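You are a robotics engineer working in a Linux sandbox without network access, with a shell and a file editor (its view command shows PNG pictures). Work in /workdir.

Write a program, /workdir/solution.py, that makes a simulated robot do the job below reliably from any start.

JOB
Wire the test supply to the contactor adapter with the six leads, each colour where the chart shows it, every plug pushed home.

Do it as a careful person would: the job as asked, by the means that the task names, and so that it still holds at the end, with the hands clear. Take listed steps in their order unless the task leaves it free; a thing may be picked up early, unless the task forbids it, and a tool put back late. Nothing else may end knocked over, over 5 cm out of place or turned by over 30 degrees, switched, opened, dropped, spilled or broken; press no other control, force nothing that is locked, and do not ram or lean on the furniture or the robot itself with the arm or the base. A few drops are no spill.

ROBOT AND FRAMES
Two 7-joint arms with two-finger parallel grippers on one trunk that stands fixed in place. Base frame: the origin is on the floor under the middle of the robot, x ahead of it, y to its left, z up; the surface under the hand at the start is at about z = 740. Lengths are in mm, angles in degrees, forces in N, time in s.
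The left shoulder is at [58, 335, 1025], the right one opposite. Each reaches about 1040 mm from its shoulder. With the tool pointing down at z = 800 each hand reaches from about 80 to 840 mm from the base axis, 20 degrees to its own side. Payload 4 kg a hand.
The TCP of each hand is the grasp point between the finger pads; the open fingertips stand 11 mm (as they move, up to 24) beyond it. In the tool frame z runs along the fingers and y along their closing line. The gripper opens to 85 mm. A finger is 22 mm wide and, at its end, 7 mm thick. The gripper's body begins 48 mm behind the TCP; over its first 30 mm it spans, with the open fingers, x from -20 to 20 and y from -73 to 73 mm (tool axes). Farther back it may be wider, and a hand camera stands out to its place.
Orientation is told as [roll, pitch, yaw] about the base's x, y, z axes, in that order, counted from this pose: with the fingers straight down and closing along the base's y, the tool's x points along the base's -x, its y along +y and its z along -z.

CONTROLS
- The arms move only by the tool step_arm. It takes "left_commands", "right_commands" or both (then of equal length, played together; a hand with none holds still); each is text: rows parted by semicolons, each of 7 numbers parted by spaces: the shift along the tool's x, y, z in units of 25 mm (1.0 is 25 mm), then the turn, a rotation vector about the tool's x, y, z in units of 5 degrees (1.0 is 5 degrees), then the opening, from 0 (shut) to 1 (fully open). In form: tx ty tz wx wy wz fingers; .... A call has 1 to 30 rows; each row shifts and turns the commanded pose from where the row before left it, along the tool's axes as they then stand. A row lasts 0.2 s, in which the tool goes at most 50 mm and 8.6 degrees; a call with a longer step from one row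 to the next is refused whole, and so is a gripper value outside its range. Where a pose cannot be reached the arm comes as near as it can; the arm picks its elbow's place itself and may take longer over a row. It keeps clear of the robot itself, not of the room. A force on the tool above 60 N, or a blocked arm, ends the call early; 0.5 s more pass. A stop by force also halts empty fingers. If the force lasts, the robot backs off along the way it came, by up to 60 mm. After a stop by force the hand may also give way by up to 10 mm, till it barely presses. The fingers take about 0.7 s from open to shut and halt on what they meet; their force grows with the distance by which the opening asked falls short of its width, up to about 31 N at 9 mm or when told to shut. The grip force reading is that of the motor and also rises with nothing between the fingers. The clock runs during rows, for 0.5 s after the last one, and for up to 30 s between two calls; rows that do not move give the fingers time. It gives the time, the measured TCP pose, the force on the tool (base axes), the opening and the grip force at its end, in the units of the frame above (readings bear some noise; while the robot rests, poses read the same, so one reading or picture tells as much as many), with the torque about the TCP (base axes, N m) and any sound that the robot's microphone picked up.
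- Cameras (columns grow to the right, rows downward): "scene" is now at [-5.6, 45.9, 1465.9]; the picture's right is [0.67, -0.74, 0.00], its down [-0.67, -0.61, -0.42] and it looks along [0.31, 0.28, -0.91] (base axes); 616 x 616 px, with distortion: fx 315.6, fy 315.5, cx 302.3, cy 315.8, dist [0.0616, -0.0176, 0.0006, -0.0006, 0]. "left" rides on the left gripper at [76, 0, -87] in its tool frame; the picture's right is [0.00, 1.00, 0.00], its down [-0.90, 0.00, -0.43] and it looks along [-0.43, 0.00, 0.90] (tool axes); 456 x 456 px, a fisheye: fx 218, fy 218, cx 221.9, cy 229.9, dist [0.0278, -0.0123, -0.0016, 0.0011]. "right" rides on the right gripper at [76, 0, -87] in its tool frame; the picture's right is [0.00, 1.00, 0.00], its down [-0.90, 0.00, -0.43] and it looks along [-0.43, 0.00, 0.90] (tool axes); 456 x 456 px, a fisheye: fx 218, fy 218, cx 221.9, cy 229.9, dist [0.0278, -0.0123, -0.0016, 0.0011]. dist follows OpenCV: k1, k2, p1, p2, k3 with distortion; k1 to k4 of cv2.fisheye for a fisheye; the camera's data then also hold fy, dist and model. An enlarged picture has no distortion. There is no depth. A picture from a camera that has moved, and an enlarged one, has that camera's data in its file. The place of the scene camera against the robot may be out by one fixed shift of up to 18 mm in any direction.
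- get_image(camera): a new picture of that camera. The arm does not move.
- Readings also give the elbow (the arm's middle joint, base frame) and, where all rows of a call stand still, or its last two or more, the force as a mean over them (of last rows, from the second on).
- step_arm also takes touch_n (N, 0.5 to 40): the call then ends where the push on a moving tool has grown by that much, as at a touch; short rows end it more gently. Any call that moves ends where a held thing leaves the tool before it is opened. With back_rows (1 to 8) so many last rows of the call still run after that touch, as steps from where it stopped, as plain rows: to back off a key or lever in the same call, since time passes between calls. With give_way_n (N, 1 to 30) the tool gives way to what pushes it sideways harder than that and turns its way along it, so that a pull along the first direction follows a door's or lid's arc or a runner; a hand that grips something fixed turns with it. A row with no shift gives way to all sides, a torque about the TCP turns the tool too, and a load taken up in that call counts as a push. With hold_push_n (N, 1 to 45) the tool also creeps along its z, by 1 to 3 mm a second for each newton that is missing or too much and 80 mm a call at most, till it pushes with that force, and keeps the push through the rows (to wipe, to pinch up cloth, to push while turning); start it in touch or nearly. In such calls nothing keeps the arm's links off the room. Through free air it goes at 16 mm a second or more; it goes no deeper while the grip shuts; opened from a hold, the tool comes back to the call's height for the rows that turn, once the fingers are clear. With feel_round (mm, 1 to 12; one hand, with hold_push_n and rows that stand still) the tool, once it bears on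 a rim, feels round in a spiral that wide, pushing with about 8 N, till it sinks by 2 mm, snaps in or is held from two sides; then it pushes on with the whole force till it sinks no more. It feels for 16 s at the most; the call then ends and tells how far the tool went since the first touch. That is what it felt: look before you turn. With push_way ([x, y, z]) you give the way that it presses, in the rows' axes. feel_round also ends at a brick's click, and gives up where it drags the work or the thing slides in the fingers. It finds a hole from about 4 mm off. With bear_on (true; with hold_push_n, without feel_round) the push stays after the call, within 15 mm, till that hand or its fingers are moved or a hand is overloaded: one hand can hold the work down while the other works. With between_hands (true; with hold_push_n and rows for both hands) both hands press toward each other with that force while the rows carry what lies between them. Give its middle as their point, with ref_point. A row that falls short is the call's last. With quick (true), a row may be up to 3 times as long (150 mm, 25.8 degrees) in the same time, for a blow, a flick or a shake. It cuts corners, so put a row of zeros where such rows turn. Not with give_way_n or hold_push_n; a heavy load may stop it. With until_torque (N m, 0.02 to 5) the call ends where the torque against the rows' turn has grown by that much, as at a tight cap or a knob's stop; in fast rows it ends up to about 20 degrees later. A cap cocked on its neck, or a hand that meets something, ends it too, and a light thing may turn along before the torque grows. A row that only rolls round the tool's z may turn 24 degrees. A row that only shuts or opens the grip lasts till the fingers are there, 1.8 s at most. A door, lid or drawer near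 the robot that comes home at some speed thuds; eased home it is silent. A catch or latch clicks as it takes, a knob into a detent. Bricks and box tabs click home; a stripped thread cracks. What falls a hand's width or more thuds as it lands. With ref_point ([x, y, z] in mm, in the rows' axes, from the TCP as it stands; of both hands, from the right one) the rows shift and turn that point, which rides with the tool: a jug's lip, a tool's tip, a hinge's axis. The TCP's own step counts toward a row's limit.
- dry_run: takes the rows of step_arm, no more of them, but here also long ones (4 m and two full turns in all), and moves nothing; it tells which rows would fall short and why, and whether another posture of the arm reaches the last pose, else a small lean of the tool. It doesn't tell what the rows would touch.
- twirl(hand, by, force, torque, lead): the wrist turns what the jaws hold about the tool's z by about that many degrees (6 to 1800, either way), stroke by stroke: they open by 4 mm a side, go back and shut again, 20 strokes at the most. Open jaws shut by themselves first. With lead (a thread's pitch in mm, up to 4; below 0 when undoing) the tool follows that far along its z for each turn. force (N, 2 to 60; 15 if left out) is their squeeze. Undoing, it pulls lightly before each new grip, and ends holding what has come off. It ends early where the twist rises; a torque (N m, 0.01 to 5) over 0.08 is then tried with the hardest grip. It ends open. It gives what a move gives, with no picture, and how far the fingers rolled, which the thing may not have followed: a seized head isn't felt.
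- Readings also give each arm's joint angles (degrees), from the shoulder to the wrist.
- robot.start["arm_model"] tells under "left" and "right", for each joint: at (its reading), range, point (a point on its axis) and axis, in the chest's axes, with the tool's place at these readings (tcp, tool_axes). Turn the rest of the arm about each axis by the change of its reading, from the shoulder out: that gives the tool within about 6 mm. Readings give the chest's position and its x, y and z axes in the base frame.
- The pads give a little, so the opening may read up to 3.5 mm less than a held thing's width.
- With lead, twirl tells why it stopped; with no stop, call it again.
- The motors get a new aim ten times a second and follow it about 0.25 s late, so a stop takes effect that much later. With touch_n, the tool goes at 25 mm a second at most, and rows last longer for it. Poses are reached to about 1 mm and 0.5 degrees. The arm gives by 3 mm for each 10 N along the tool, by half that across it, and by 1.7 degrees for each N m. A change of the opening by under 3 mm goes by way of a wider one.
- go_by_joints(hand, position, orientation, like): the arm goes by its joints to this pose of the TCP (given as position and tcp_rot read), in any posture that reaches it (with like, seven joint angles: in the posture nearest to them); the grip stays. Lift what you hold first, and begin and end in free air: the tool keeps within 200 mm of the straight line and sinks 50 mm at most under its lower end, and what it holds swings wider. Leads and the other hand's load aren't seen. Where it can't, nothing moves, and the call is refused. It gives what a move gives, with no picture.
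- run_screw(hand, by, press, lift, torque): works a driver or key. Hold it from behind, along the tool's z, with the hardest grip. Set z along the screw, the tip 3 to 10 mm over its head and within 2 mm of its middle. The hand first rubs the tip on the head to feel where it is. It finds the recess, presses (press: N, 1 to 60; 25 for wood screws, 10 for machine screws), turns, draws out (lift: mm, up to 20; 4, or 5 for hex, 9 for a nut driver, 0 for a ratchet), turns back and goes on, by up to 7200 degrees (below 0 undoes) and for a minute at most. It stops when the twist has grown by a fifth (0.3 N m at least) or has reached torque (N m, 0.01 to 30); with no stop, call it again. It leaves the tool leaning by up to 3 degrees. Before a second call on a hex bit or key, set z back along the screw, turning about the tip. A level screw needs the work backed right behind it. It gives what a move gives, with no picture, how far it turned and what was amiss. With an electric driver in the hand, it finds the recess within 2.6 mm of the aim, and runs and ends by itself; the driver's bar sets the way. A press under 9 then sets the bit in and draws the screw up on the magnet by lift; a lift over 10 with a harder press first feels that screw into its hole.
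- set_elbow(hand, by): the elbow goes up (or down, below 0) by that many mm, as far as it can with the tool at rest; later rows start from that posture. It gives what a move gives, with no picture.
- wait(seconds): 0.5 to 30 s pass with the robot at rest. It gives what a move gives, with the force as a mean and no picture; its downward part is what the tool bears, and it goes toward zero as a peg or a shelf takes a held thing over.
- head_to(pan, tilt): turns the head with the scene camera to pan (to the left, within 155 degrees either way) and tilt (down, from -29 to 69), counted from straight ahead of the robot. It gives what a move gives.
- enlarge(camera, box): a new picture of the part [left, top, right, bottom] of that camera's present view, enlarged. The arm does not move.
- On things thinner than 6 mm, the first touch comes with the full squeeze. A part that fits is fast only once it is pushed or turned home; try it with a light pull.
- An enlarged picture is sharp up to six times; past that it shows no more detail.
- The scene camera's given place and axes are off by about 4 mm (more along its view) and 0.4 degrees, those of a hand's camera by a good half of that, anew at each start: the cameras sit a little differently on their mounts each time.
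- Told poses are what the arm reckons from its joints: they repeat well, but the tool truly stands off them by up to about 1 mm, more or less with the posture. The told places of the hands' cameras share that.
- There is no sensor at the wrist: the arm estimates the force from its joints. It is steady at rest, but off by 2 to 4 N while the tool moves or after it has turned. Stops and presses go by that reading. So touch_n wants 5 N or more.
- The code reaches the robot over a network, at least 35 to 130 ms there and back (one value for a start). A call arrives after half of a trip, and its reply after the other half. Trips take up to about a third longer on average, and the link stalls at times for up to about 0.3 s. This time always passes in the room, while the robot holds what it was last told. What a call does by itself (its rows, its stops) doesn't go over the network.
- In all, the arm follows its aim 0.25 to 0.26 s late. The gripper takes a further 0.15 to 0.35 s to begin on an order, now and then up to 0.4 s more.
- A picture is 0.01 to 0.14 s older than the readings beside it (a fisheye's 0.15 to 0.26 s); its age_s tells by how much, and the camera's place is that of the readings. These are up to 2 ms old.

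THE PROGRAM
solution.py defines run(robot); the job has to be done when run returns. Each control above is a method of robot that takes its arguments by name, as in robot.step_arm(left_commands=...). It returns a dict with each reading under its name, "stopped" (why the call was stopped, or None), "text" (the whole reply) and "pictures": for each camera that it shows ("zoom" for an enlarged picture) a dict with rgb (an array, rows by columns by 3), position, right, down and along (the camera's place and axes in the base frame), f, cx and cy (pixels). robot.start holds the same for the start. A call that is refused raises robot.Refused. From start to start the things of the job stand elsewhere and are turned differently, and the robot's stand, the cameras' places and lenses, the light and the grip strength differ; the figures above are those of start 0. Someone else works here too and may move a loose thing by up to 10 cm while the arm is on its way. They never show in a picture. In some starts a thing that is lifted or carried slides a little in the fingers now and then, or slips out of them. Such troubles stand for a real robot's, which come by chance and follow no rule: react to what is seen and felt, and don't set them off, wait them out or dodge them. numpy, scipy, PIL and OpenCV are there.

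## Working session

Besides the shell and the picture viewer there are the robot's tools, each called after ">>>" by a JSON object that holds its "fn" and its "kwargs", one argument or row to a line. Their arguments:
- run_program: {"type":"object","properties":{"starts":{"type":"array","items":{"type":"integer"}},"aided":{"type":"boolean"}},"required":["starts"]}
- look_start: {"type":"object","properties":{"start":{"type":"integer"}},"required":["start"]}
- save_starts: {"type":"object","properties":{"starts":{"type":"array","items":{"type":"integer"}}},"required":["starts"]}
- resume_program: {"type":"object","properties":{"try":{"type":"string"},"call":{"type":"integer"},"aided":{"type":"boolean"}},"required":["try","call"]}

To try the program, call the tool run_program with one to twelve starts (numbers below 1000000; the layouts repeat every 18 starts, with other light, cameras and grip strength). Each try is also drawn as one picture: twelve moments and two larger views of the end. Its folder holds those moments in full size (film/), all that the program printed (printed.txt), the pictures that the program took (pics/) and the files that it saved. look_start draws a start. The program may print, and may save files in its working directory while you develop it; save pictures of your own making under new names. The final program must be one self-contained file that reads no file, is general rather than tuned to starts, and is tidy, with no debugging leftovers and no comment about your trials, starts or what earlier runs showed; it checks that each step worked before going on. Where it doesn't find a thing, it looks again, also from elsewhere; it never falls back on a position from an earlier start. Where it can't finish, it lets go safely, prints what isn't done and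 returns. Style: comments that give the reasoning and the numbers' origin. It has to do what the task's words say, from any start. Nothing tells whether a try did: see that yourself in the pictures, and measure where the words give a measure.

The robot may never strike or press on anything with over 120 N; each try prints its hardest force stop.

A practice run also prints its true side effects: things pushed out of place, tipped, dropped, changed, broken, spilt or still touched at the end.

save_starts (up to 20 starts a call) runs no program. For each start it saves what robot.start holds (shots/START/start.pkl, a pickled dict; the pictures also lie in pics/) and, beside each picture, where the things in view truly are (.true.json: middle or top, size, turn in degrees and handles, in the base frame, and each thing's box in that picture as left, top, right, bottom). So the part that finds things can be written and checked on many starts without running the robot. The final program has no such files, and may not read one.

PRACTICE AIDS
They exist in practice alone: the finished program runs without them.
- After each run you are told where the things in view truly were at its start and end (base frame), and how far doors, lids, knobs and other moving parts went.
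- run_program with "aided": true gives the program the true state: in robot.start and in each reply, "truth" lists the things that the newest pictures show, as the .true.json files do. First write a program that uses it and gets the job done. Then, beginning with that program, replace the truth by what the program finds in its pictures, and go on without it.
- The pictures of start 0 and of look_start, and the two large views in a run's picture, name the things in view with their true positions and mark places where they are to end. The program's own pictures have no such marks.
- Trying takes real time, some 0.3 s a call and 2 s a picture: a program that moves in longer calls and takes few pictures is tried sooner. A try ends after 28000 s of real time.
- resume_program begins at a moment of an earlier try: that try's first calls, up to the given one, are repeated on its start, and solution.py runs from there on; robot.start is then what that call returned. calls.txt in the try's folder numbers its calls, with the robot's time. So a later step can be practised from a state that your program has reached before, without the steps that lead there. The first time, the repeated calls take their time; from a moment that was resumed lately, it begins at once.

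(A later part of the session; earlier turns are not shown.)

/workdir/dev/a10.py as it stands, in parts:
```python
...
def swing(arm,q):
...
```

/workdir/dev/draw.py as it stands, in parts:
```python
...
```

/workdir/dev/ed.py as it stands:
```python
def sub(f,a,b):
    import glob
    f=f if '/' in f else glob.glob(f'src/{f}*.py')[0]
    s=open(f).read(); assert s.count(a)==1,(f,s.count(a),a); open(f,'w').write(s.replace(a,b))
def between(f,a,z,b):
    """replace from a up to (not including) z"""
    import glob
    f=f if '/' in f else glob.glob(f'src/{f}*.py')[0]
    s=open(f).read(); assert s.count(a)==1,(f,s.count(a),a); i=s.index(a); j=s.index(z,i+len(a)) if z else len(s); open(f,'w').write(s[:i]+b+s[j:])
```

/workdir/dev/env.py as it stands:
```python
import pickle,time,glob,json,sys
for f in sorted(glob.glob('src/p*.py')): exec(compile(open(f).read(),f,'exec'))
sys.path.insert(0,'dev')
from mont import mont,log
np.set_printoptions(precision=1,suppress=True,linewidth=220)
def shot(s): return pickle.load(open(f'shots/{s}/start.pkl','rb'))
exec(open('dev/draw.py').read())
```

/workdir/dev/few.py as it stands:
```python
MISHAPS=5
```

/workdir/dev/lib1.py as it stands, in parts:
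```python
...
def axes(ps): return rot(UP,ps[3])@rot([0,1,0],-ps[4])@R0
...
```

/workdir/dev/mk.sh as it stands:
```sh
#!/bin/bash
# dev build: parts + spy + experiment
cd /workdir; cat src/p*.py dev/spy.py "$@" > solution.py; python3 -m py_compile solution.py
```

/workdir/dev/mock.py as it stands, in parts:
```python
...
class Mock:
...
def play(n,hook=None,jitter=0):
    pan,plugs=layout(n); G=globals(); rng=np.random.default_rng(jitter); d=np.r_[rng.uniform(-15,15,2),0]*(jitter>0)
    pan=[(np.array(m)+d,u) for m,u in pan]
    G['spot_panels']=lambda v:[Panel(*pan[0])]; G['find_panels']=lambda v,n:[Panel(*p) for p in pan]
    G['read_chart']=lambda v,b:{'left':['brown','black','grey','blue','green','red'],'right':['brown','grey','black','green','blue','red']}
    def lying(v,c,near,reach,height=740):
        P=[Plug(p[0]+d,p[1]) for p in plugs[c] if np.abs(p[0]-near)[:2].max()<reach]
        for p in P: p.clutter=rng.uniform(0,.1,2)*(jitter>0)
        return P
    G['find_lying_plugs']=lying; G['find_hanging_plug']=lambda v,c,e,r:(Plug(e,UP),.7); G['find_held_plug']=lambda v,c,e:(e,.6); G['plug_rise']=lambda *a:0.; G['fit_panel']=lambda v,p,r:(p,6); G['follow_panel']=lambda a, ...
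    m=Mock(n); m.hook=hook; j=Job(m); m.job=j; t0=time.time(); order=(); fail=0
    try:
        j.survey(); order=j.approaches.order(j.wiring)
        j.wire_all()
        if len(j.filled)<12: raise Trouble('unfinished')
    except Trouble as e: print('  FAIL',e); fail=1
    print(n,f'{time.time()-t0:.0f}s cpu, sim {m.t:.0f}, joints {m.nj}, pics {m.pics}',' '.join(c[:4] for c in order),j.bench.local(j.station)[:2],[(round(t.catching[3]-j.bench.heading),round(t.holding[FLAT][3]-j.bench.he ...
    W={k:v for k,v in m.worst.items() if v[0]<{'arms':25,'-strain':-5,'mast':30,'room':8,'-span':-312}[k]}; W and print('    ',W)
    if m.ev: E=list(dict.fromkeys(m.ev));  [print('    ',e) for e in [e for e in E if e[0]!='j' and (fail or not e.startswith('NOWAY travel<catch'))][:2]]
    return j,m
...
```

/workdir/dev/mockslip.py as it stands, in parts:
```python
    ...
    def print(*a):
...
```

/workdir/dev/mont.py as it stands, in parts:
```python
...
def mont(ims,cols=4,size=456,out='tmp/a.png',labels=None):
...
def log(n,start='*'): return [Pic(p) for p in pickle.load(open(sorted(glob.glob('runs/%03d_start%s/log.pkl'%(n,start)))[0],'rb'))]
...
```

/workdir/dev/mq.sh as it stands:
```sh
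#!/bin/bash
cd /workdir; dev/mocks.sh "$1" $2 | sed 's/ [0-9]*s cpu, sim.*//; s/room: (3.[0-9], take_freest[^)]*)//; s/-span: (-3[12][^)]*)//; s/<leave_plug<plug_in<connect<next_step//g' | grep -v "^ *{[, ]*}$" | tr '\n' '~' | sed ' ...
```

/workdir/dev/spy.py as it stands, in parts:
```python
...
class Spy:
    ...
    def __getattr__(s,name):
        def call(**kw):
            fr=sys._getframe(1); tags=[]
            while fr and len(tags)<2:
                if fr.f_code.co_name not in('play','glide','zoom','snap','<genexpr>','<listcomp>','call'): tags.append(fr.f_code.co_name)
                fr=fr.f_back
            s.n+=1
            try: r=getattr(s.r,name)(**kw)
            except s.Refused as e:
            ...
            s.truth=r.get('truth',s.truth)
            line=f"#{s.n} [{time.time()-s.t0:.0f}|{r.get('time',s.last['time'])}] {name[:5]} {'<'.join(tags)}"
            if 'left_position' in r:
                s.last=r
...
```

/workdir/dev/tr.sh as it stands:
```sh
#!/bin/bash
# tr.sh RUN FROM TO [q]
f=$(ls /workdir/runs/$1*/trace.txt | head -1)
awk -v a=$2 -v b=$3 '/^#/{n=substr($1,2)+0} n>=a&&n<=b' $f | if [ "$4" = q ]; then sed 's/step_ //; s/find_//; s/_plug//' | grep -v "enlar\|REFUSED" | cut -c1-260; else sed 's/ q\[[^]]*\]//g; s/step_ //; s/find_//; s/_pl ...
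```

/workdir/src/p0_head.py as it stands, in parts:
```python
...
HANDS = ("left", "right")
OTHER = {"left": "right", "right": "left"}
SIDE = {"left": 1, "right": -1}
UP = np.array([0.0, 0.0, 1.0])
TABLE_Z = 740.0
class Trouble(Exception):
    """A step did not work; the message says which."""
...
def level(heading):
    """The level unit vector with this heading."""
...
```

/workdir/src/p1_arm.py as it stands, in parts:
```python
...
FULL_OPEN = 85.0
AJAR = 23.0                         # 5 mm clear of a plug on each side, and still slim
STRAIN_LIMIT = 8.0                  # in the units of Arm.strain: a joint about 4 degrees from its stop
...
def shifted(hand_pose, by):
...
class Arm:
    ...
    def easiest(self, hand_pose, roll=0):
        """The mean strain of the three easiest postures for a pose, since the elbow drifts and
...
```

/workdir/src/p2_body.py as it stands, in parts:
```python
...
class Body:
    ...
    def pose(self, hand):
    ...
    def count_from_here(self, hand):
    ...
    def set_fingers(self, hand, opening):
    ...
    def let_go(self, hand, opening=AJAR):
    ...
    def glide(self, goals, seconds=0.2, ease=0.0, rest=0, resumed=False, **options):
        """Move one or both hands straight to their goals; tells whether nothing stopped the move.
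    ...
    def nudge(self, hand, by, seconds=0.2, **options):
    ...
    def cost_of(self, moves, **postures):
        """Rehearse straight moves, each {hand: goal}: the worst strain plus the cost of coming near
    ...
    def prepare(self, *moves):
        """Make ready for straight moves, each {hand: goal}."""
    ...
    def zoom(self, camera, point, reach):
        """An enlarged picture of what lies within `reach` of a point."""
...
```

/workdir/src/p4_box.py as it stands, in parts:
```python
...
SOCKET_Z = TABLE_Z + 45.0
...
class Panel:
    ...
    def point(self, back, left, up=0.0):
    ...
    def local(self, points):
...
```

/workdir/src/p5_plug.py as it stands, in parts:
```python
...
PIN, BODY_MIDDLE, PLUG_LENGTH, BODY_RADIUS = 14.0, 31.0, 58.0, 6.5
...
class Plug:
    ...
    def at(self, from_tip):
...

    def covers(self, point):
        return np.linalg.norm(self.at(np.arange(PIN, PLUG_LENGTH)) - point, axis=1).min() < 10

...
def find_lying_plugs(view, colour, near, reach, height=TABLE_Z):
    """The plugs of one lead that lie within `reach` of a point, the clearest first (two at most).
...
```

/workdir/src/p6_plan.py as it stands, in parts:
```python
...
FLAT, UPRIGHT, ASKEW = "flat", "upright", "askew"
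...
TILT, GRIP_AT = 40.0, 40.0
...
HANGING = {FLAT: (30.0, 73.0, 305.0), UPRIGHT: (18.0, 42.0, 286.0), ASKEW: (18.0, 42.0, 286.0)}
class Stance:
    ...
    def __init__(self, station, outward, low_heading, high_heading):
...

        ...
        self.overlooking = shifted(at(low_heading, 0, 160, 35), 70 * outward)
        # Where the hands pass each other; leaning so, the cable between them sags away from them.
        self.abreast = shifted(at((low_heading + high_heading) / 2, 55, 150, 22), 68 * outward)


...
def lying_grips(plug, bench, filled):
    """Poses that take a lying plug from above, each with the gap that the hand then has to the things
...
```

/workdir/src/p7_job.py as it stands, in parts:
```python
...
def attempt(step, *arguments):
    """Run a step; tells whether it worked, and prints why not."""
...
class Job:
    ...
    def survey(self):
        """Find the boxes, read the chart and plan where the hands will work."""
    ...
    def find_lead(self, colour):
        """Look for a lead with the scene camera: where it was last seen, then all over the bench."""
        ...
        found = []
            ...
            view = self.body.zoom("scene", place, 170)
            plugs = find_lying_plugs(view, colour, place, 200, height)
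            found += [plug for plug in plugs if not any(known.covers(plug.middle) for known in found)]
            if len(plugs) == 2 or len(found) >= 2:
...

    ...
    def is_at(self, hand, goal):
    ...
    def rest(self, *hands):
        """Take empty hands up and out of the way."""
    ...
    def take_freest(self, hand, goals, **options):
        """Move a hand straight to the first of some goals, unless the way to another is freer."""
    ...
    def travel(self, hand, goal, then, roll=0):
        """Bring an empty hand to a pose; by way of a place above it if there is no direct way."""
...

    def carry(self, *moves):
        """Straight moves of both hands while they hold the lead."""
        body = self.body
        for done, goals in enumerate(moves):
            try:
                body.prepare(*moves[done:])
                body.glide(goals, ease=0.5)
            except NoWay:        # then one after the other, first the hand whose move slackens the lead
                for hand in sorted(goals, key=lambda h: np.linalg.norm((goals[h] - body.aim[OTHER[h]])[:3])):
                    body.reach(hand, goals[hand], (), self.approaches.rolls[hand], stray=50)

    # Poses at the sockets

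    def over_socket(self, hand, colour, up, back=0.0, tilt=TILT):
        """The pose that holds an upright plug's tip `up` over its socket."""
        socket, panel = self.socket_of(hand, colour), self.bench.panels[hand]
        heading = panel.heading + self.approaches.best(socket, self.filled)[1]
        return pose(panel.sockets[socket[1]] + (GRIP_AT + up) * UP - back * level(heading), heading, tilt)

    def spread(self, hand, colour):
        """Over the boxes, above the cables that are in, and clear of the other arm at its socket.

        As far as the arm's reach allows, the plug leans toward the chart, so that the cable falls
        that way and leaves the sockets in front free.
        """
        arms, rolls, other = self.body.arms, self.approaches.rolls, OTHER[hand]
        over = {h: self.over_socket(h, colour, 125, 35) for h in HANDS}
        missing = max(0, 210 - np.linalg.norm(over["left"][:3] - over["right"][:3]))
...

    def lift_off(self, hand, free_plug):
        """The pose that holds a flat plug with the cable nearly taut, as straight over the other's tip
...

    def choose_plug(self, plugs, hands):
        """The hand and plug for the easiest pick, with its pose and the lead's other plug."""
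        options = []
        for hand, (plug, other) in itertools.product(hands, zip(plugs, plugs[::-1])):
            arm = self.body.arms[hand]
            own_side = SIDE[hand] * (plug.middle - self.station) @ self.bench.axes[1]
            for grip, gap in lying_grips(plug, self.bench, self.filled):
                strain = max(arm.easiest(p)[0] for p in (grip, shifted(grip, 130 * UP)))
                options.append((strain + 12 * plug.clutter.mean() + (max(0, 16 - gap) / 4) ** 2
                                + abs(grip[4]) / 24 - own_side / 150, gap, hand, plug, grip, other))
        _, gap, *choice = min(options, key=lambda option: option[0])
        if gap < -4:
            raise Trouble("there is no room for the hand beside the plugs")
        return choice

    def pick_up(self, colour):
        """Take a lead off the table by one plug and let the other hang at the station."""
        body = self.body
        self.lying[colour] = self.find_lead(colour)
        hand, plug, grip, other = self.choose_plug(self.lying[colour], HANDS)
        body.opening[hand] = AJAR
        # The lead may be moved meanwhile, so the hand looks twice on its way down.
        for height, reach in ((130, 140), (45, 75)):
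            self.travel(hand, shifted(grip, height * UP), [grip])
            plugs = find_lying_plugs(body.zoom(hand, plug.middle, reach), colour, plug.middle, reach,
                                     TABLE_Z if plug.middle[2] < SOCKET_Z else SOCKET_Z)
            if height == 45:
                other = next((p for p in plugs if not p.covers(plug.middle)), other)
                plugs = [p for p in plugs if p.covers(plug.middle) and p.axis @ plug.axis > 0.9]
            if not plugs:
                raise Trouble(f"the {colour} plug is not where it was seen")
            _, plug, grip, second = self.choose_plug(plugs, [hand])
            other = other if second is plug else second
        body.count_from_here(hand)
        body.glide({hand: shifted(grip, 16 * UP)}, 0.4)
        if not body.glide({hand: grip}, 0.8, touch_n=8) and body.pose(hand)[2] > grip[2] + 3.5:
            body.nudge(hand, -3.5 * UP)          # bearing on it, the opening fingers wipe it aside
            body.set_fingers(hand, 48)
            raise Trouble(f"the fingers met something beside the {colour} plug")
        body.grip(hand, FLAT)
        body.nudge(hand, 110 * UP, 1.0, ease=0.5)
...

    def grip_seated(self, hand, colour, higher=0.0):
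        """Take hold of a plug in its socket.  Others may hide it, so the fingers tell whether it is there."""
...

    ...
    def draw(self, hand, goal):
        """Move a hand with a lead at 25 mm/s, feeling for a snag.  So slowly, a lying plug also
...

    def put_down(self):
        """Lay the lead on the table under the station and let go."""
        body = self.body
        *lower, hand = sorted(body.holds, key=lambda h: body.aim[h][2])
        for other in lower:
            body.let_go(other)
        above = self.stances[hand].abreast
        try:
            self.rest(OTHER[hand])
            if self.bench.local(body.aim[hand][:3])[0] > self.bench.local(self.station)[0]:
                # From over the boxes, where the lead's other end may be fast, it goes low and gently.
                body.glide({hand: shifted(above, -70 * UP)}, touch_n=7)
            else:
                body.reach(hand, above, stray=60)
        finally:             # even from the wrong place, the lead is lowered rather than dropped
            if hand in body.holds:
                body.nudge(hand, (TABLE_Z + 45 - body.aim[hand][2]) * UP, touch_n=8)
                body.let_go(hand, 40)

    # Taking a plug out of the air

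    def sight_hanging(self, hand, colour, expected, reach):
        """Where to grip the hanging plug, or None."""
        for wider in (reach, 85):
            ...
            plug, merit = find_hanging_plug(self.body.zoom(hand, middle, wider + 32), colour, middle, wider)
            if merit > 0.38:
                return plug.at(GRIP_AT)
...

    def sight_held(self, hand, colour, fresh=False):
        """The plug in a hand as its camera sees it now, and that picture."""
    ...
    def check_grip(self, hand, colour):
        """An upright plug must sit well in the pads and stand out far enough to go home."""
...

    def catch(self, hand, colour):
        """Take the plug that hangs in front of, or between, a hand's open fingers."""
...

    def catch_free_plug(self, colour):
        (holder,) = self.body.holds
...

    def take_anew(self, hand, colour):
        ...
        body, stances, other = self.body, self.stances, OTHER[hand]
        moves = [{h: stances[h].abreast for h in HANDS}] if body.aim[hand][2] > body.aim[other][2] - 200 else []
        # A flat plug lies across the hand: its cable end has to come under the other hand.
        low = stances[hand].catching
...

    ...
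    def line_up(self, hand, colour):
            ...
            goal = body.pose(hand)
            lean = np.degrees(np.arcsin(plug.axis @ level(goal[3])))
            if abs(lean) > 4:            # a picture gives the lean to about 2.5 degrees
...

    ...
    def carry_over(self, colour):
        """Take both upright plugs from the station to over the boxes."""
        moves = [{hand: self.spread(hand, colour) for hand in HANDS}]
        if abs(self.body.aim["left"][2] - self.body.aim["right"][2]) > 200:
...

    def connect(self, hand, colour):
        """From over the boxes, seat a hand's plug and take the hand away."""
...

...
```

View /workdir/tmp/a.png

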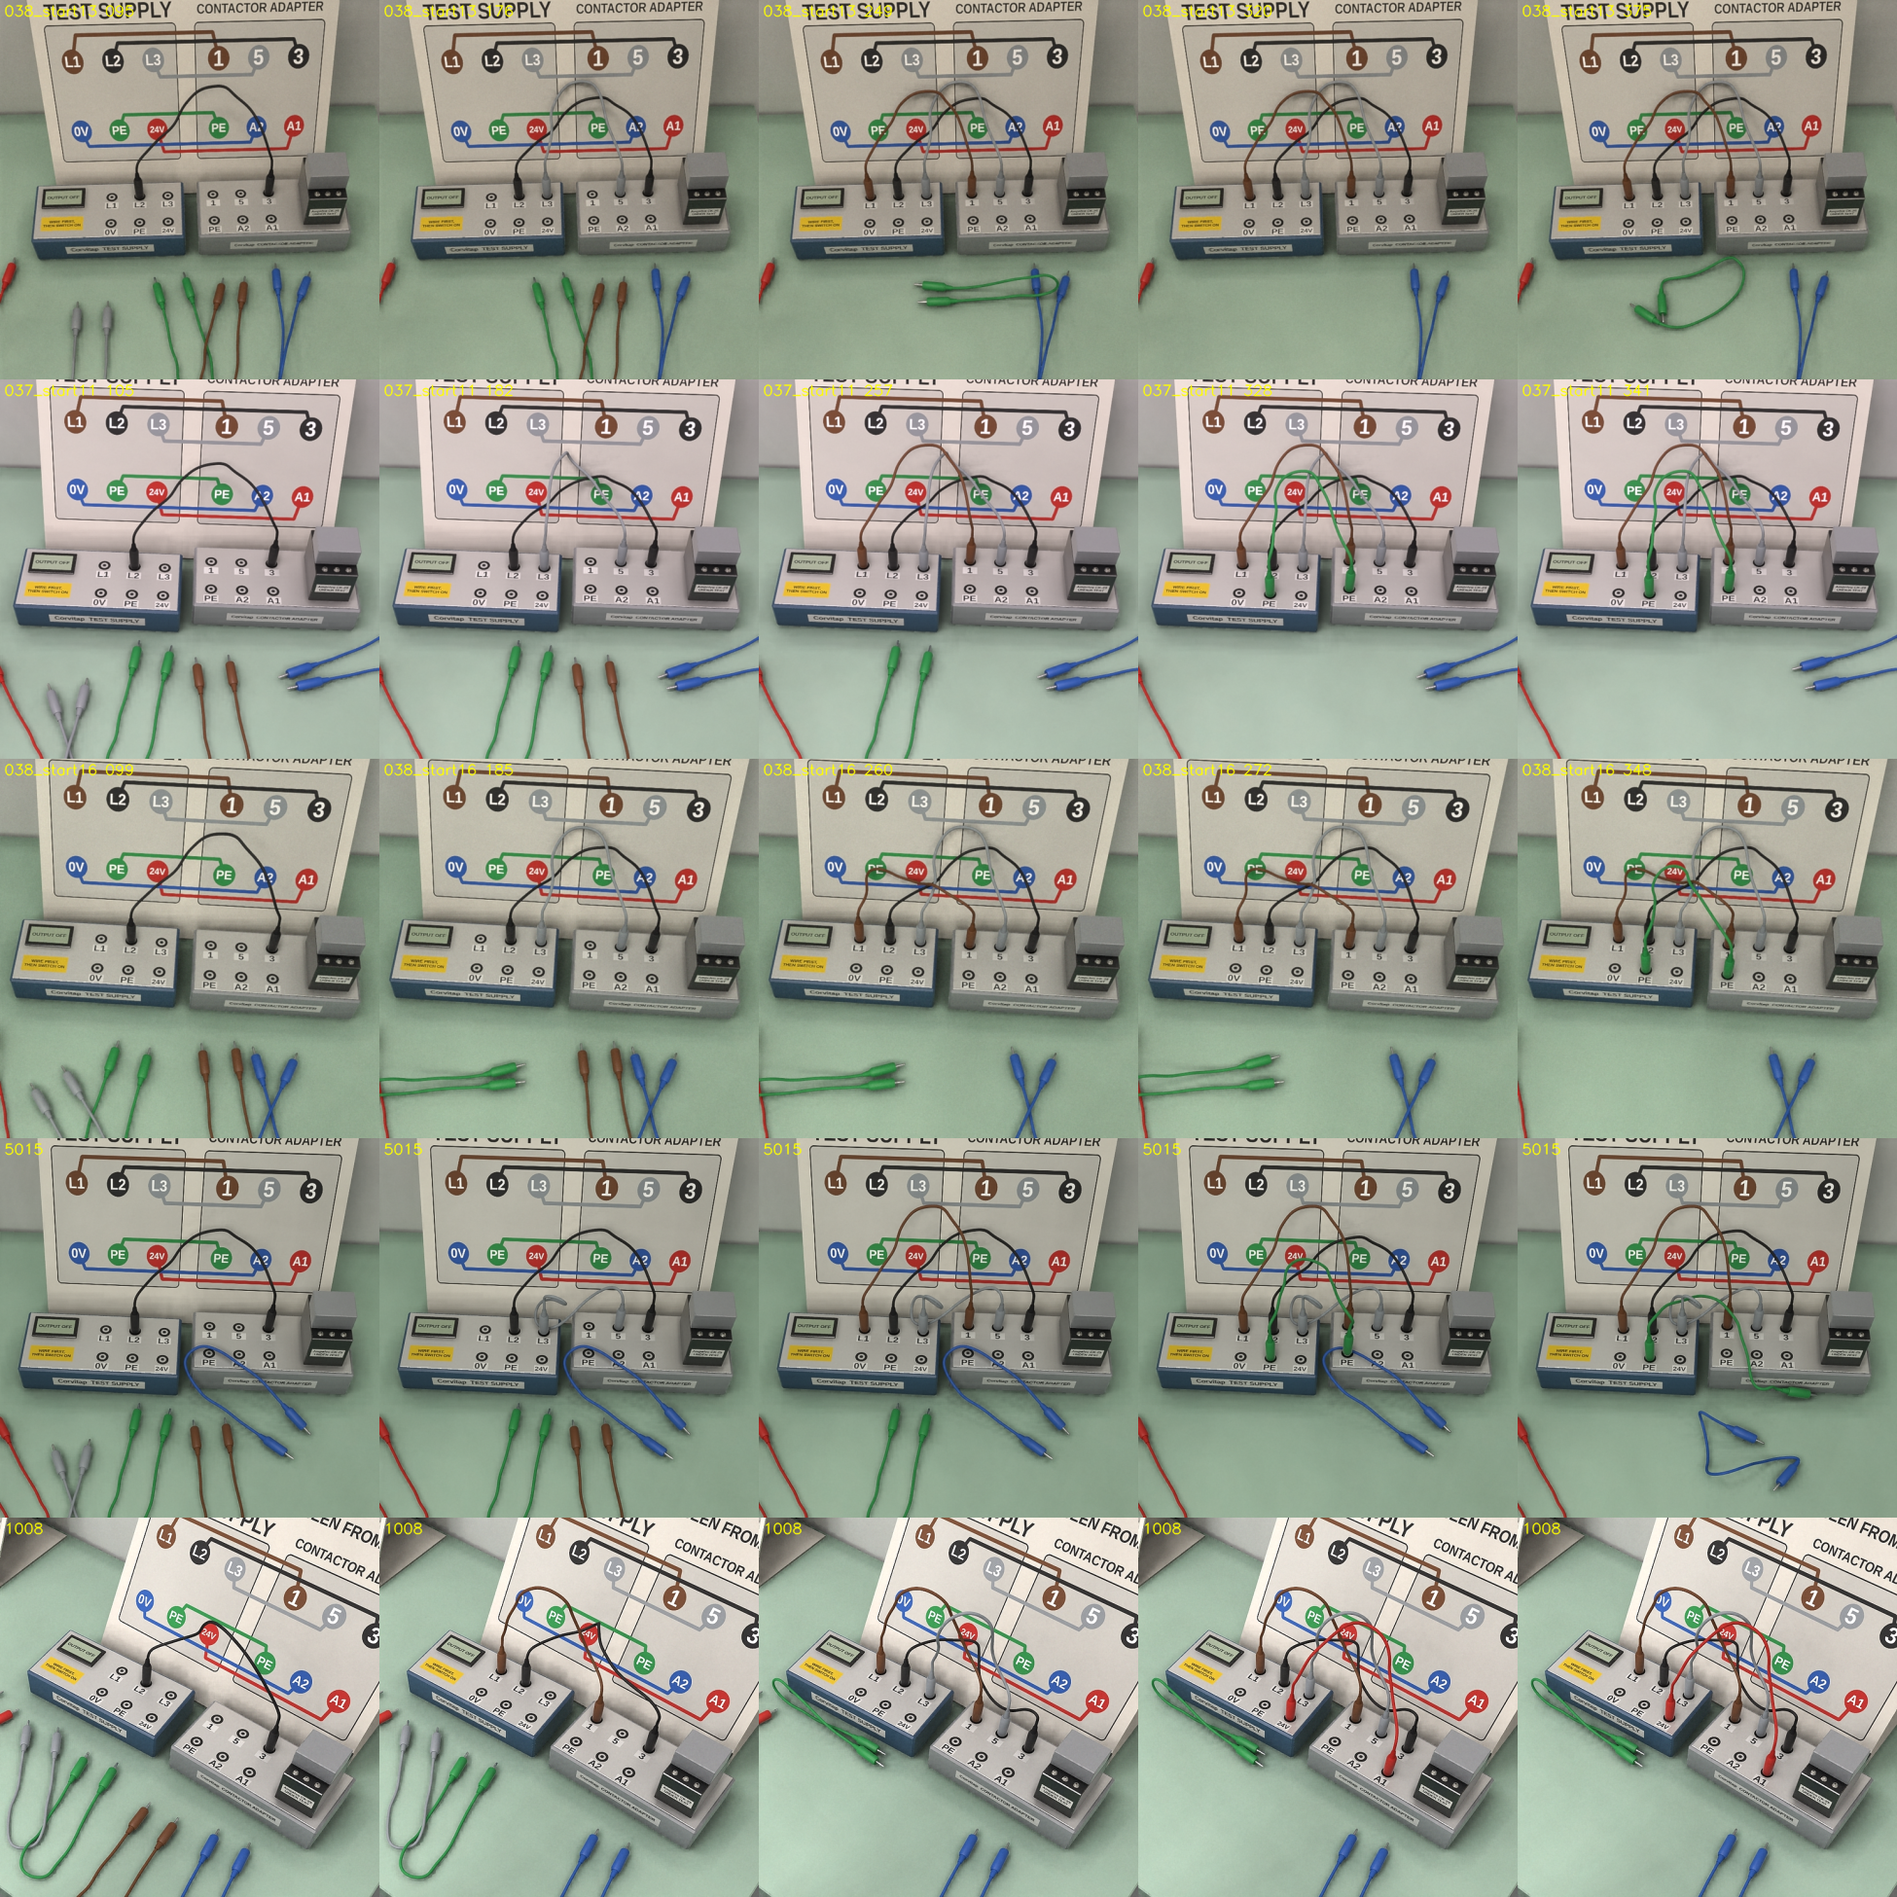

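```bash
cd /workdir && cp -r src keep/src_039a && cat > tmp/e.py <<'EOF'
exec(open('dev/ed.py').read())
# plugs are accepted only at the height of what they lie on
sub('p7','''            plugs = find_lying_plugs(view, colour, place, 200, height)
''','''            # Seen at the wrong height, a plug seems to lie inside a box or to float beside it.
            plugs = [plug for plug in find_lying_plugs(view, colour, place, 200, height)
                     if -15 < self.bench.gap(np.array([[*plug.middle, BODY_RADIUS]])) < 2]
''')
between('p7','    def lift_off(self','    def choose_plug','''    def draw_free(self, hand):
        """Raise a flat plug straight up and lower it again till the other lies on the table.

        Two leads may lie hooked like links of a chain.  The other lead then drops off where this one
        hangs, which is over its own loop and so well clear of the boxes.
        """
        body = self.body
        body.nudge(hand, 130 * UP, 1.0, ease=0.5)
        # At 500 mm the free plug is 130 mm over the table, higher than a hooked loop stands up.
        tops = [pose((*body.aim[hand][:2], TABLE_Z + up), body.aim[hand][3], 0) for up in range(500, 280, -30)]
        top = next((p for p in tops if body.cost_of([{hand: p}]) < STRAIN_LIMIT / 2), None)
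        if top is not None:
            self.draw(hand, top)
            body.glide({hand: tops[-1]}, 2.0, ease=0.5)

    def lift_off(self, hand, spot):
        """The pose that holds a flat plug with the cable nearly taut, as straight over the other's spot
        on the table as the arm can come."""
        arm, home = self.body.arms[hand], self.stances[hand].holding[FLAT]
        home = shifted(home, (TABLE_Z - 14 - self.station[2]) * UP)
        out = (spot - self.station) * [1, 1, 0]
        return next((p for p in (shifted(home, share * out) for share in np.linspace(1, 0.2, 9))
                     if max(arm.easiest(shifted(p, up * UP), self.approaches.rolls[hand])[0] for up in (0, 90)) < 3), home)

''')
between('p7','    def choose_plug','    def grip_seated','''    def choose_plug(self, plugs, hands):
        """The hand and plug for the easiest pick, with its pose."""
        options = []
        for hand, plug in itertools.product(hands, plugs):
            arm = self.body.arms[hand]
            own_side = SIDE[hand] * (plug.middle - self.station) @ self.bench.axes[1]
            for grip, gap in lying_grips(plug, self.bench, self.filled):
                strain = max(arm.easiest(p)[0] for p in (grip, shifted(grip, 130 * UP)))
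                options.append((strain + 12 * plug.clutter.mean() + (max(0, 16 - gap) / 4) ** 2
                                + abs(grip[4]) / 24 - own_side / 150, gap, hand, plug, grip))
        _, gap, *choice = min(options, key=lambda option: option[0])
        if gap < -4:
            raise Trouble("there is no room for the hand beside the plugs")
        return choice

    def pick_up(self, colour):
        """Take a lead off the table by one plug and let the other hang at the station."""
        body = self.body
        self.lying[colour] = self.find_lead(colour)
        hand, plug, grip = self.choose_plug(self.lying[colour], HANDS)
        body.opening[hand] = AJAR
        # The lead may be moved meanwhile, so the hand looks twice on its way down.
        for height, reach in ((130, 140), (45, 75)):
            self.travel(hand, shifted(grip, height * UP), [grip])
            plugs = find_lying_plugs(body.zoom(hand, plug.middle, reach), colour, plug.middle, reach,
                                     TABLE_Z if plug.middle[2] < SOCKET_Z else SOCKET_Z)
            if height == 45:
                plugs = [p for p in plugs if p.covers(plug.middle) and p.axis @ plug.axis > 0.9]
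            if not plugs:
                raise Trouble(f"the {colour} plug is not where it was seen")
            _, plug, grip = self.choose_plug(plugs, [hand])
        body.count_from_here(hand)
        body.glide({hand: shifted(grip, 16 * UP)}, 0.4)
        if not body.glide({hand: grip}, 0.8, touch_n=8) and body.pose(hand)[2] > grip[2] + 3.5:
            body.nudge(hand, -3.5 * UP)          # bearing on it, the opening fingers wipe it aside
            body.set_fingers(hand, 48)
            raise Trouble(f"the fingers met something beside the {colour} plug")
        body.grip(hand, FLAT)
        self.draw_free(hand)
        # The hand turns round while the free plug lies on the table, where it cannot swing.
        start, holding = self.lift_off(hand, plug.middle + HANGING[FLAT][1] * plug.axis), self.stances[hand].holding[FLAT]
        body.reach(hand, start, [shifted(start, 90 * UP)], self.approaches.rolls[hand], stray=70)
        self.draw(hand, shifted(start, 90 * UP))
        body.prepare({hand: holding})
        body.glide({hand: holding}, 3.2, ease=1)

''')
# carrying
sub('p6','''        # Where the hands pass each other;''','''        # Before the hands pass each other, the lower one backs away and the upper one leads the cable on.
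        self.dodging = shifted(at(low_heading, 55, 40, 36), 40 * outward)
        self.leading = {how: shifted(at(high_heading, ahead - 42, below - 46, tilt), 30 * outward)
                        for how, (tilt, ahead, below) in HANGING.items()}
        # Where the hands pass each other;''')
between('p7','    def carry(self','    # Poses at the sockets','''    def carry(self, *moves):
        """Straight moves of both hands while they hold the lead, feeling for a snag."""
        body = self.body
        for done, goals in enumerate(moves):
            starts = dict(body.aim)
            try:
                body.prepare(*moves[done:])
                if not body.glide(goals, ease=0.5, touch_n=10):
                    body.glide(starts, touch_n=10)
                    raise Trouble("the lead snagged between the hands")
            except NoWay:        # then one after the other, first the hand whose move slackens the lead
                for hand in sorted(goals, key=lambda h: np.linalg.norm((goals[h] - body.aim[OTHER[h]])[:3])):
                    body.reach(hand, goals[hand], (), self.approaches.rolls[hand], stray=50)

    def levelling(self):
        """The moves that bring the hands abreast.  If one is over the other, it first draws the cable away
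        from the lower hand, over whose knuckles it would fall as it slackens."""
        body, stances = self.body, self.stances
        low, high = sorted(HANDS, key=lambda hand: body.aim[hand][2])
        moves = [{low: stances[low].dodging, high: stances[high].leading[body.holds[high]]},
                 {hand: stances[hand].abreast for hand in HANDS}]
        return moves if self.is_under(low) else moves[1:]

    def is_under(self, hand):
        return self.body.aim[hand][2] < self.body.aim[OTHER[hand]][2] - 170

''')
sub('p7','''        moves = [{h: stances[h].abreast for h in HANDS}] if body.aim[hand][2] > body.aim[other][2] - 200 else []
''','''        moves = [] if self.is_under(hand) else self.levelling()
''')
between('p7','        moves = [{hand: self.spread(hand, colour) for hand in HANDS}]','    def connect','''        moves = self.levelling() if any(map(self.is_under, HANDS)) else []
        self.carry(*moves, {hand: self.spread(hand, colour) for hand in HANDS})

''')
# catching
between('p7','    def catch(self','    def catch_free_plug','''    def close_in(self, hand, colour, tilt):
        """Bring a hand's open fingers round the plug that hangs in front of, or between, them."""
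        body, stance, seen = self.body, self.stances[hand], []
        lookouts = [p for p in (stance.watching, stance.waiting) if not self.is_at(hand, p)]
        for _ in range(9):
            expected = np.mean(seen[-3:], 0) if seen else self.station
            place = self.sight_hanging(hand, colour, expected, 25 if seen else 40)
            if place is None:
                if not lookouts:
                    raise Trouble(f"the free {colour} plug does not hang at the station")
                body.opening[hand], seen = FULL_OPEN, []         # a finger may hide it
                body.glide({hand: lookouts.pop(0)}, 1.0, rest=3)
                continue
            if seen and np.linalg.norm(place - body.pose(hand)[:3]) < 3.5:
                break
            seen.append(place)           # a swinging plug is awaited in the middle of its swing
            body.count_from_here(hand)
            body.glide({hand: pose(np.mean(seen[-3:], 0), stance.catching[3], tilt)}, 0.6, ease=0.5, rest=1)

    def catch(self, hand, colour):
        """Take the hanging plug.  If a kink in its cable makes it lean, it is taken a second time with
        the hand leaning to match."""
        body, tilt = self.body, TILT
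        for again in (False, True):
            self.close_in(hand, colour, tilt)
            body.grip(hand, UPRIGHT)
            place, heading = body.aim[hand][:3], body.aim[hand][3]
            lean = self.sight_held(hand, colour, fresh=True)[0].lean(heading)
            if again or abs(lean) < 10:
                break
            body.let_go(hand, 48)
            tilt = next((t for t in np.linspace(TILT - lean, TILT, 5)
                         if body.cost_of([{hand: pose(place, heading, t)}]) < STRAIN_LIMIT), TILT)
        self.check_grip(hand, colour)

''')
sub('p7','lean = np.degrees(np.arcsin(plug.axis @ level(goal[3])))','lean = plug.lean(goal[3])')
sub('p5','''    def covers(self, point):''','''    def lean(self, heading):
        """How far it leans from upright toward a heading."""
        return np.degrees(np.arcsin(self.axis @ level(heading)))

    def covers(self, point):''')
sub('p7','if merit > 0.38:','if merit > 0.39:')
# putting down
between('p7','    def put_down','    # Taking a plug out of the air','''    def put_down(self):
        """Lay the lead on the table in front of the boxes and let go."""
        body, bench = self.body, self.bench
        *lower, hand = sorted(body.holds, key=lambda h: body.aim[h][2])
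        for other in lower:
            body.let_go(other)
        above, aside = self.stances[hand].abreast, np.zeros(3)
        try:
            self.rest(OTHER[hand])
            if bench.local(body.aim[hand][:3])[0] > bench.local(self.station)[0] + 20:
                # From over the boxes, where the lead's other end may be fast, it goes low and gently.
                body.glide({hand: shifted(above, -70 * UP)}, touch_n=7)
            else:
                # A cable lowered in a heap keeps its kinks, so it is drawn out toward the box's outer end.
                body.reach(hand, above, stray=60)
                aside = np.clip(230 * SIDE[hand] - bench.local(above[:3])[1], -170, 170) * bench.axes[1]
        finally:             # even from the wrong place, the lead is lowered rather than dropped
            if hand in body.holds:
                low = shifted(body.aim[hand], (TABLE_Z + 45 - body.aim[hand][2]) * UP)
                self.take_freest(hand, [shifted(low, share * aside) for share in (1, 0.5, 0)], touch_n=8)
                body.let_go(hand, 40)

''')
EOF
python3 tmp/e.py && sed -i "s/G\['mount_error'\]=lambda \*a:np.zeros(3)/G['mount_error']=lambda *a:np.zeros(3)/" dev/mock.py && cat dev/mocks.sh dev/x2head.py && time dev/mq.sh "range(18)" 1
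```

```text
#!/bin/bash
cd /workdir; export OMP_NUM_THREADS=1 OPENBLAS_NUM_THREADS=1
(timeout 570 python3 dev/mock.py "list($1)[::2]" $2 > tmp/m1.txt 2>&1 &  timeout 570 python3 dev/mock.py "list($1)[1::2]" $2 > tmp/m2.txt 2>&1; wait); cat tmp/m1.txt tmp/m2.txt | uniq | sed 's/<wire//g; s/catch_free_plug/cfp/g; s/move_both/mb/g' | tr -d "'" | cut -c1-360
def setup(robot):
    globals()['mount_error']=lambda *a:np.zeros(3)
    job=Job(robot); body=job.body
    job.bench=Bench([Panel([533.1,69.6,783.5],-.1),Panel([532.3,-83.8,784.3],-.3)])
    job.wiring={'left':['brown','black','grey','blue','green','red'],'right':['brown','grey','black','green','blue','red']}
    body.mount_errors=dict(MOUNT)
    try:
        v=View(pickle.load(open('/workdir/tmp/first34.pkl','rb'))); P=find_panels(v,np.array([540,60,785.])); job.first_sight=v,P
    except Exception as e:
        print(e); P=[Panel(*p) for p in SURV]; job.follow_boxes=lambda:None
    job.surveyed=dict(zip(HANDS,P)); job.plan(); job.sighted=set(HANDS)
    job.scene_errors={h:job.bench.panels[h].middle-job.surveyed[h].middle for h in HANDS}
    job.filled=set(itertools.product(HANDS,range(6))); body.snapped=12
    return job,body
0 2 4 6 8 10 12 14 16 1 3 5 7 9 11
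     {arms: (21.9, travel<cfp<next_step:red_all), } 13
     {arms: (24.3, travel<cfp<next_step:grey_all), } 15 17
real	3m39.051s
user	7m7.530s
sys	0m1.553s
```

```bash
cd /workdir && python3 - <<'EOF'
import pickle
K={s:pickle.load(open(f'shots/{s}/start.pkl','rb')) for s in range(18)}
open('dev/which.py','w').write('STARTS='+repr({s:list(k['left_position'])+list(k['right_position']) for s,k in K.items()})+'''
def which(robot): return min(STARTS,key=lambda s:np.abs(np.subtract(STARTS[s],[*robot.start['left_position'],*robot.start['right_position']])).sum())
''')
EOF
cat > dev/x5.py <<'EOF'
def MAIN(robot):
    c={0:'grey',11:'black',13:'brown',16:'grey',4:'grey',3:'grey'}[which(robot)]
    job=Job(robot); job.survey(); job.rest(*HANDS); body=job.body
    _draw=job.draw
    def draw(hand,goal):
        _draw(hand,goal); print('drawn to',goal.round(),job.bench.local(goal[:3]).round())
        body.zoom(OTHER[hand],np.array([*goal[:2],850]),200)
    job.draw=draw
    attempt(job.pick_up,c)
    body.zoom('scene',job.bench.point(-150,0,-45),330)
    attempt(job.catch_free_plug,c)
EOF
dev/mk.sh dev/full.py dev/few.py dev/which.py dev/x5.py
```

```text
(no output)
```

>>> {"fn": "run_program", "kwargs": {
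  "starts": [0,11,13,16],
  "aided": true
}}

```text
start 0: the program ran to its end; ended at 73 s after 30 calls; force stops 0; side effects: grey test lead a is still touched; grey test lead b is still touched; picture: runs/039_start0/film.png
truly, at the start (base frame, mm): red lead middle [300.0, 622.0, 743.0]; red plug middle [409.0, 614.0, 746.0], turned -106.0 degrees; red plug middle [397.0, 572.0, 746.0], turned -106.0 degrees; grey lead middle [313.0, 442.0, 744.0]; grey plug middle [394.0, 522.0, 746.0], turned -56.0 degrees; grey plug middle [411.0, 480.0, 746.0], turned -55.0 degrees; green lead middle [298.0, 381.0, 744.0]; green plug middle [398.0, 426.0, 746.0], turned -77.0 degrees; green plug middle [408.0, 383.0, 746.0], turned -79.0 degrees; brown lead middle [277.0, 279.0, 743.0]; brown plug middle [382.0, 310.0, 746.0], turned -85.0 degrees; brown plug middle [386.0, 266.0, 746.0], turned -85.0 degrees; blue lead middle [302.0, 172.0, 743.0]; blue plug middle [405.0, 212.0, 746.0], turned -81.0 degrees; blue plug middle [412.0, 168.0, 746.0], turned -81.0 degrees; black lead middle [253.0, 98.0, 743.0]
truly, at the end (base frame, mm): red lead middle [300.0, 622.0, 743.0]; red plug middle [409.0, 614.0, 746.0], turned -106.0 degrees; red plug middle [397.0, 572.0, 746.0], turned -106.0 degrees; grey lead middle [425.0, 258.0, 1021.0]; grey plug middle [408.0, 319.0, 1140.0], turned 22.0 degrees; grey plug middle [437.0, 258.0, 834.0], turned -146.0 degrees; green lead middle [320.0, 472.0, 743.0]; green plug middle [416.0, 437.0, 746.0], turned -128.0 degrees; green plug middle [407.0, 396.0, 746.0], turned -124.0 degrees; brown lead middle [277.0, 279.0, 743.0]; brown plug middle [382.0, 310.0, 746.0], turned -85.0 degrees; brown plug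 middle [386.0, 266.0, 746.0], turned -85.0 degrees; blue lead middle [302.0, 172.0, 743.0]; blue plug middle [405.0, 212.0, 746.0], turned -81.0 degrees; blue plug middle [412.0, 168.0, 746.0], turned -81.0 degrees; black lead middle [253.0, 98.0, 743.0]
#14 drawn to [ 390.  518. 1210. -146.    0.] [-148.  170.  425.]
#18 drawn to [ 303.  545. 1121.  -68.   30.] [-234.  199.  336.]

start 11: the program ran to its end; ended at 88 s after 36 calls; force stops 0; side effects: black test lead a is still touched; black test lead b is still touched; picture: runs/039_start11/film.png
truly, at the start (base frame, mm): red lead middle [390.0, 205.0, 743.0]; red plug middle [471.0, 278.0, 746.0], turned -60.0 degrees; red plug middle [493.0, 240.0, 746.0], turned -60.0 degrees; grey lead middle [344.0, 124.0, 745.0]; grey plug middle [442.0, 155.0, 747.0], turned 112.0 degrees; grey plug middle [452.0, 119.0, 746.0], turned 84.0 degrees; green lead middle [407.0, 50.0, 743.0]; green plug middle [516.0, 56.0, 746.0], turned -97.0 degrees; green plug middle [510.0, 13.0, 746.0], turned -99.0 degrees; brown lead middle [388.0, -65.0, 743.0]; brown plug middle [492.0, -28.0, 746.0], turned -82.0 degrees; brown plug middle [498.0, -72.0, 746.0], turned -82.0 degrees; blue lead middle [388.0, -175.0, 744.0]; blue plug middle [486.0, -125.0, 746.0], turned -75.0 degrees; blue plug middle [497.0, -168.0, 746.0], turned -74.0 degrees; black lead middle [415.0, -228.0, 744.0]
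truly, at the end (base frame, mm): red lead middle [390.0, 205.0, 743.0]; red plug middle [471.0, 278.0, 746.0], turned -60.0 degrees; red plug middle [493.0, 240.0, 746.0], turned -60.0 degrees; grey lead middle [344.0, 124.0, 745.0]; grey plug middle [442.0, 155.0, 747.0], turned 112.0 degrees; grey plug middle [452.0, 119.0, 746.0], turned 84.0 degrees; green lead middle [407.0, 50.0, 743.0]; green plug middle [516.0, 56.0, 746.0], turned -97.0 degrees; green plug middle [510.0, 13.0, 746.0], turned -99.0 degrees; brown lead middle [388.0, -65.0, 743.0]; brown plug middle [492.0, -28.0, 746.0], turned -82.0 degrees; brown plug middle [498.0, -72.0, 746.0], turned -82.0 degrees; blue lead middle [436.0, -247.0, 743.0]; blue plug middle [490.0, -145.0, 746.0], turned -34.0 degrees; blue plug middle [512.0, -181.0, 746.0], turned -31.0 degrees; black lead middle [506.0, -6.0, 1022.0]
#19 drawn to [ 514. -274. 1180. -195.    0.] [-116. -267.  395.]
#24 drawn to [ 375. -280. 1121.   20.   30.] [-255. -273.  336.]

start 13: the program ran to its end; ended at 83 s after 35 calls; force stops 0; side effects: brown test lead a is still touched; brown test lead b is still touched; picture: runs/039_start13/film.png
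truly, at the start (base frame, mm): red lead middle [453.0, 309.0, 743.0]; red plug middle [562.0, 309.0, 746.0], turned -102.0 degrees; red plug middle [553.0, 265.0, 746.0], turned -102.0 degrees; grey lead middle [362.0, 140.0, 743.0]; grey plug middle [469.0, 161.0, 746.0], turned -91.0 degrees; grey plug middle [469.0, 117.0, 746.0], turned -91.0 degrees; green lead middle [408.0, 0.0, 744.0]; green plug middle [509.0, 43.0, 746.0], turned -77.0 degrees; green plug middle [517.0, 0.0, 746.0], turned -77.0 degrees; brown lead middle [400.0, -44.0, 744.0]; brown plug middle [505.0, -45.0, 746.0], turned -105.0 degrees; brown plug middle [506.0, -80.0, 746.0], turned -100.0 degrees; blue lead middle [418.0, -133.0, 755.0]; blue plug middle [528.0, -131.0, 746.0], turned 77.0 degrees; blue plug middle [513.0, -171.0, 746.0], turned 5.0 degrees; black lead middle [422.0, -224.0, 743.0]
truly, at the end (base frame, mm): red lead middle [453.0, 309.0, 743.0]; red plug middle [562.0, 309.0, 746.0], turned -102.0 degrees; red plug middle [553.0, 265.0, 746.0], turned -102.0 degrees; grey lead middle [362.0, 140.0, 743.0]; grey plug middle [469.0, 161.0, 746.0], turned -91.0 degrees; grey plug middle [469.0, 117.0, 746.0], turned -91.0 degrees; green lead middle [437.0, -66.0, 743.0]; green plug middle [505.0, 17.0, 746.0], turned -47.0 degrees; green plug middle [522.0, 0.0, 746.0], turned -43.0 degrees; brown lead middle [521.0, -6.0, 1020.0]; brown plug middle [526.0, -15.0, 832.0], turned -97.0 degrees; brown plug middle [461.0, -29.0, 1140.0], turned 110.0 degrees; blue lead middle [418.0, -133.0, 755.0]; blue plug middle [528.0, -131.0, 746.0], turned 77.0 degrees; blue plug middle [513.0, -171.0, 746.0], turned 5.0 degrees; black lead middle [422.0, -224.0, 743.0]
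#18 drawn to [ 504.  -80. 1150. -190.    0.] [-136.  -77.  365.]
#23 drawn to [ 363.  -93. 1121.   20.   30.] [-276.  -89.  336.]

start 16: the program ran to its end; ended at 92 s after 36 calls; force stops 0; side effects: grey test lead a is still touched; grey test lead b is still touched; picture: runs/039_start16/film.png
truly, at the start (base frame, mm): red lead middle [306.0, 235.0, 743.0]; red plug middle [403.0, 286.0, 746.0], turned -74.0 degrees; red plug middle [415.0, 244.0, 746.0], turned -74.0 degrees; grey lead middle [250.0, 86.0, 744.0]; grey plug middle [324.0, 166.0, 746.0], turned -55.0 degrees; grey plug middle [352.0, 129.0, 746.0], turned -55.0 degrees; green lead middle [281.0, 79.0, 744.0]; green plug middle [391.0, 80.0, 746.0], turned -101.0 degrees; green plug middle [383.0, 36.0, 746.0], turned -100.0 degrees; brown lead middle [292.0, -78.0, 743.0]; brown plug middle [395.0, -41.0, 746.0], turned -82.0 degrees; brown plug middle [401.0, -84.0, 746.0], turned -82.0 degrees; blue lead middle [291.0, -124.0, 746.0]; blue plug middle [394.0, -112.0, 747.0], turned 104.0 degrees; blue plug middle [391.0, -153.0, 746.0], turned 67.0 degrees; black lead middle [283.0, -212.0, 743.0]
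truly, at the end (base frame, mm): red lead middle [306.0, 235.0, 743.0]; red plug middle [403.0, 286.0, 746.0], turned -74.0 degrees; red plug middle [415.0, 244.0, 746.0], turned -74.0 degrees; grey lead middle [433.0, -10.0, 1022.0]; grey plug middle [385.0, 30.0, 1141.0], turned 56.0 degrees; grey plug middle [443.0, -4.0, 835.0], turned -115.0 degrees; green lead middle [294.0, 131.0, 745.0]; green plug middle [396.0, 102.0, 746.0], turned 80.0 degrees; green plug middle [383.0, 76.0, 746.0], turned 54.0 degrees; brown lead middle [292.0, -78.0, 743.0]; brown plug middle [395.0, -41.0, 746.0], turned -82.0 degrees; brown plug middle [401.0, -84.0, 746.0], turned -82.0 degrees; blue lead middle [291.0, -124.0, 746.0]; blue plug middle [394.0, -112.0, 747.0], turned 104.0 degrees; blue plug middle [391.0, -153.0, 746.0], turned 67.0 degrees; black lead middle [283.0, -212.0, 743.0]
#20 drawn to [ 319.  164. 1210. -145.    0.] [-236.  176.  425.]
#24 drawn to [ 237.  137. 1121.  -35.   30.] [-319.  149.  336.]
```

```bash
cd /workdir && cat > dev/b12.py <<'EOF'
exec(open('dev/env.py').read())
ims=[];L=[]
n=int(sys.argv[1])
for s in eval(sys.argv[2]):
    for p in log(n,s):
        if p['tag'] in sys.argv[3].split(','): ims.append(p['rgb'][...,::-1].copy()); L.append(f"{s} {p['tag']}")
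mont(ims,int(sys.argv[4]),int(sys.argv[5]),labels=L)
EOF
python3 dev/b12.py 39 "[0,11,13,16]" draw,MAIN 6 320; dev/tr.sh 039_start11 15 36
```

```text
#15 [35.1] pick_up<attempt | r [514.3,-274.3,782.5] [0,165] F[0.2,1.2,-2.3] w23.1
#16 [36.5] pick_up<attempt | r [514.5,-274.6,766.0] [0,165] F[-0.6,-0.4,2.7] w23.1
#17 [37.8] set_fingers<grip | r [514.4,-274.6,765.9] [0,165] F[-0.3,0.8,2.0] w12.8
#18 [39.6] nudge<draw_free | r [514.2,-274.9,896.9] [0,165] F[-1.9,0.2,-2.3] w12.8
#19 [52.3] draw<draw | r [514.2,-274.4,1193.9] [0,166] F[1.7,0.3,-0.3] w12.3
>>> drawn to [ 514. -274. 1180. -195.    0.] [-116. -267.  395.]
#21 [55.0] draw_free<pick_up | r [513.8,-275.0,1043.6] [0,166] F[1.7,-0.5,3.4] w12.3
#22 [59.5] reach<pick_up | r [444.6,-278.4,1043.8] [0,-87] F[2.6,-0.6,3.1] w12.8
#23 [63.9] reach<pick_up | r [368.3,-284.1,1041.9] [-30,20] F[4.6,0.4,2.5] w12.8
#24 [68.2] draw<draw | r [368.2,-283.7,1132.3] [-30,20] F[-0.5,-1.2,-3.4] w12.8
>>> drawn to [ 375. -280. 1121.   20.   30.] [-255. -273.  336.]
#26 [72.2] pick_up<attempt | r [437.4,-35.3,1159.5] [-30,20] F[-0.8,-1.8,-1.5] w12.8
#28 [73.5] set_fingers<catch_free | l [383.7,433.3,1184.0] [0,-163] F[2.6,2.0,2.6] w55.2
#29 [78.1] reach<travel | l [408.2,227.7,1035.1] [0,88] F[1.3,0.0,2.1] w55.2
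#30 [82.5] reach<travel | l [425.3,25.5,883.4] [-40,-20] F[-1.1,0.0,0.8] w55.2
#31 [83.9] catch_free<attempt | l [471.2,9.5,862.9] [-40,-20] F[-1.3,-1.5,0.2] w55.2
      hanging black [513.9 -15.5 836.8] ax [-0.    0.03  1.  ] merit 0.75 vs expected [ 0.7 -8.8  2.8]
#33 [85.7] close_in<catch | l [504.8,-12.6,857.7] [-40,-20] F[-0.8,-1.7,1.0] w55.2
      hanging black [513.6 -15.1 836.8] ax [-0.01  0.03  1.  ] merit 0.72 vs expected [-0.3  0.1  0. ]
#35 [87.4] set_fingers<grip | l [504.8,-12.5,857.5] [-40,-20] F[-0.2,-1.9,1.1] w13.6
      held black [512.7 -15.2 836.6] ax [-0.03  0.02  1.  ] merit 0.66 vs expected [-0.5  0.4 -1.1]
```

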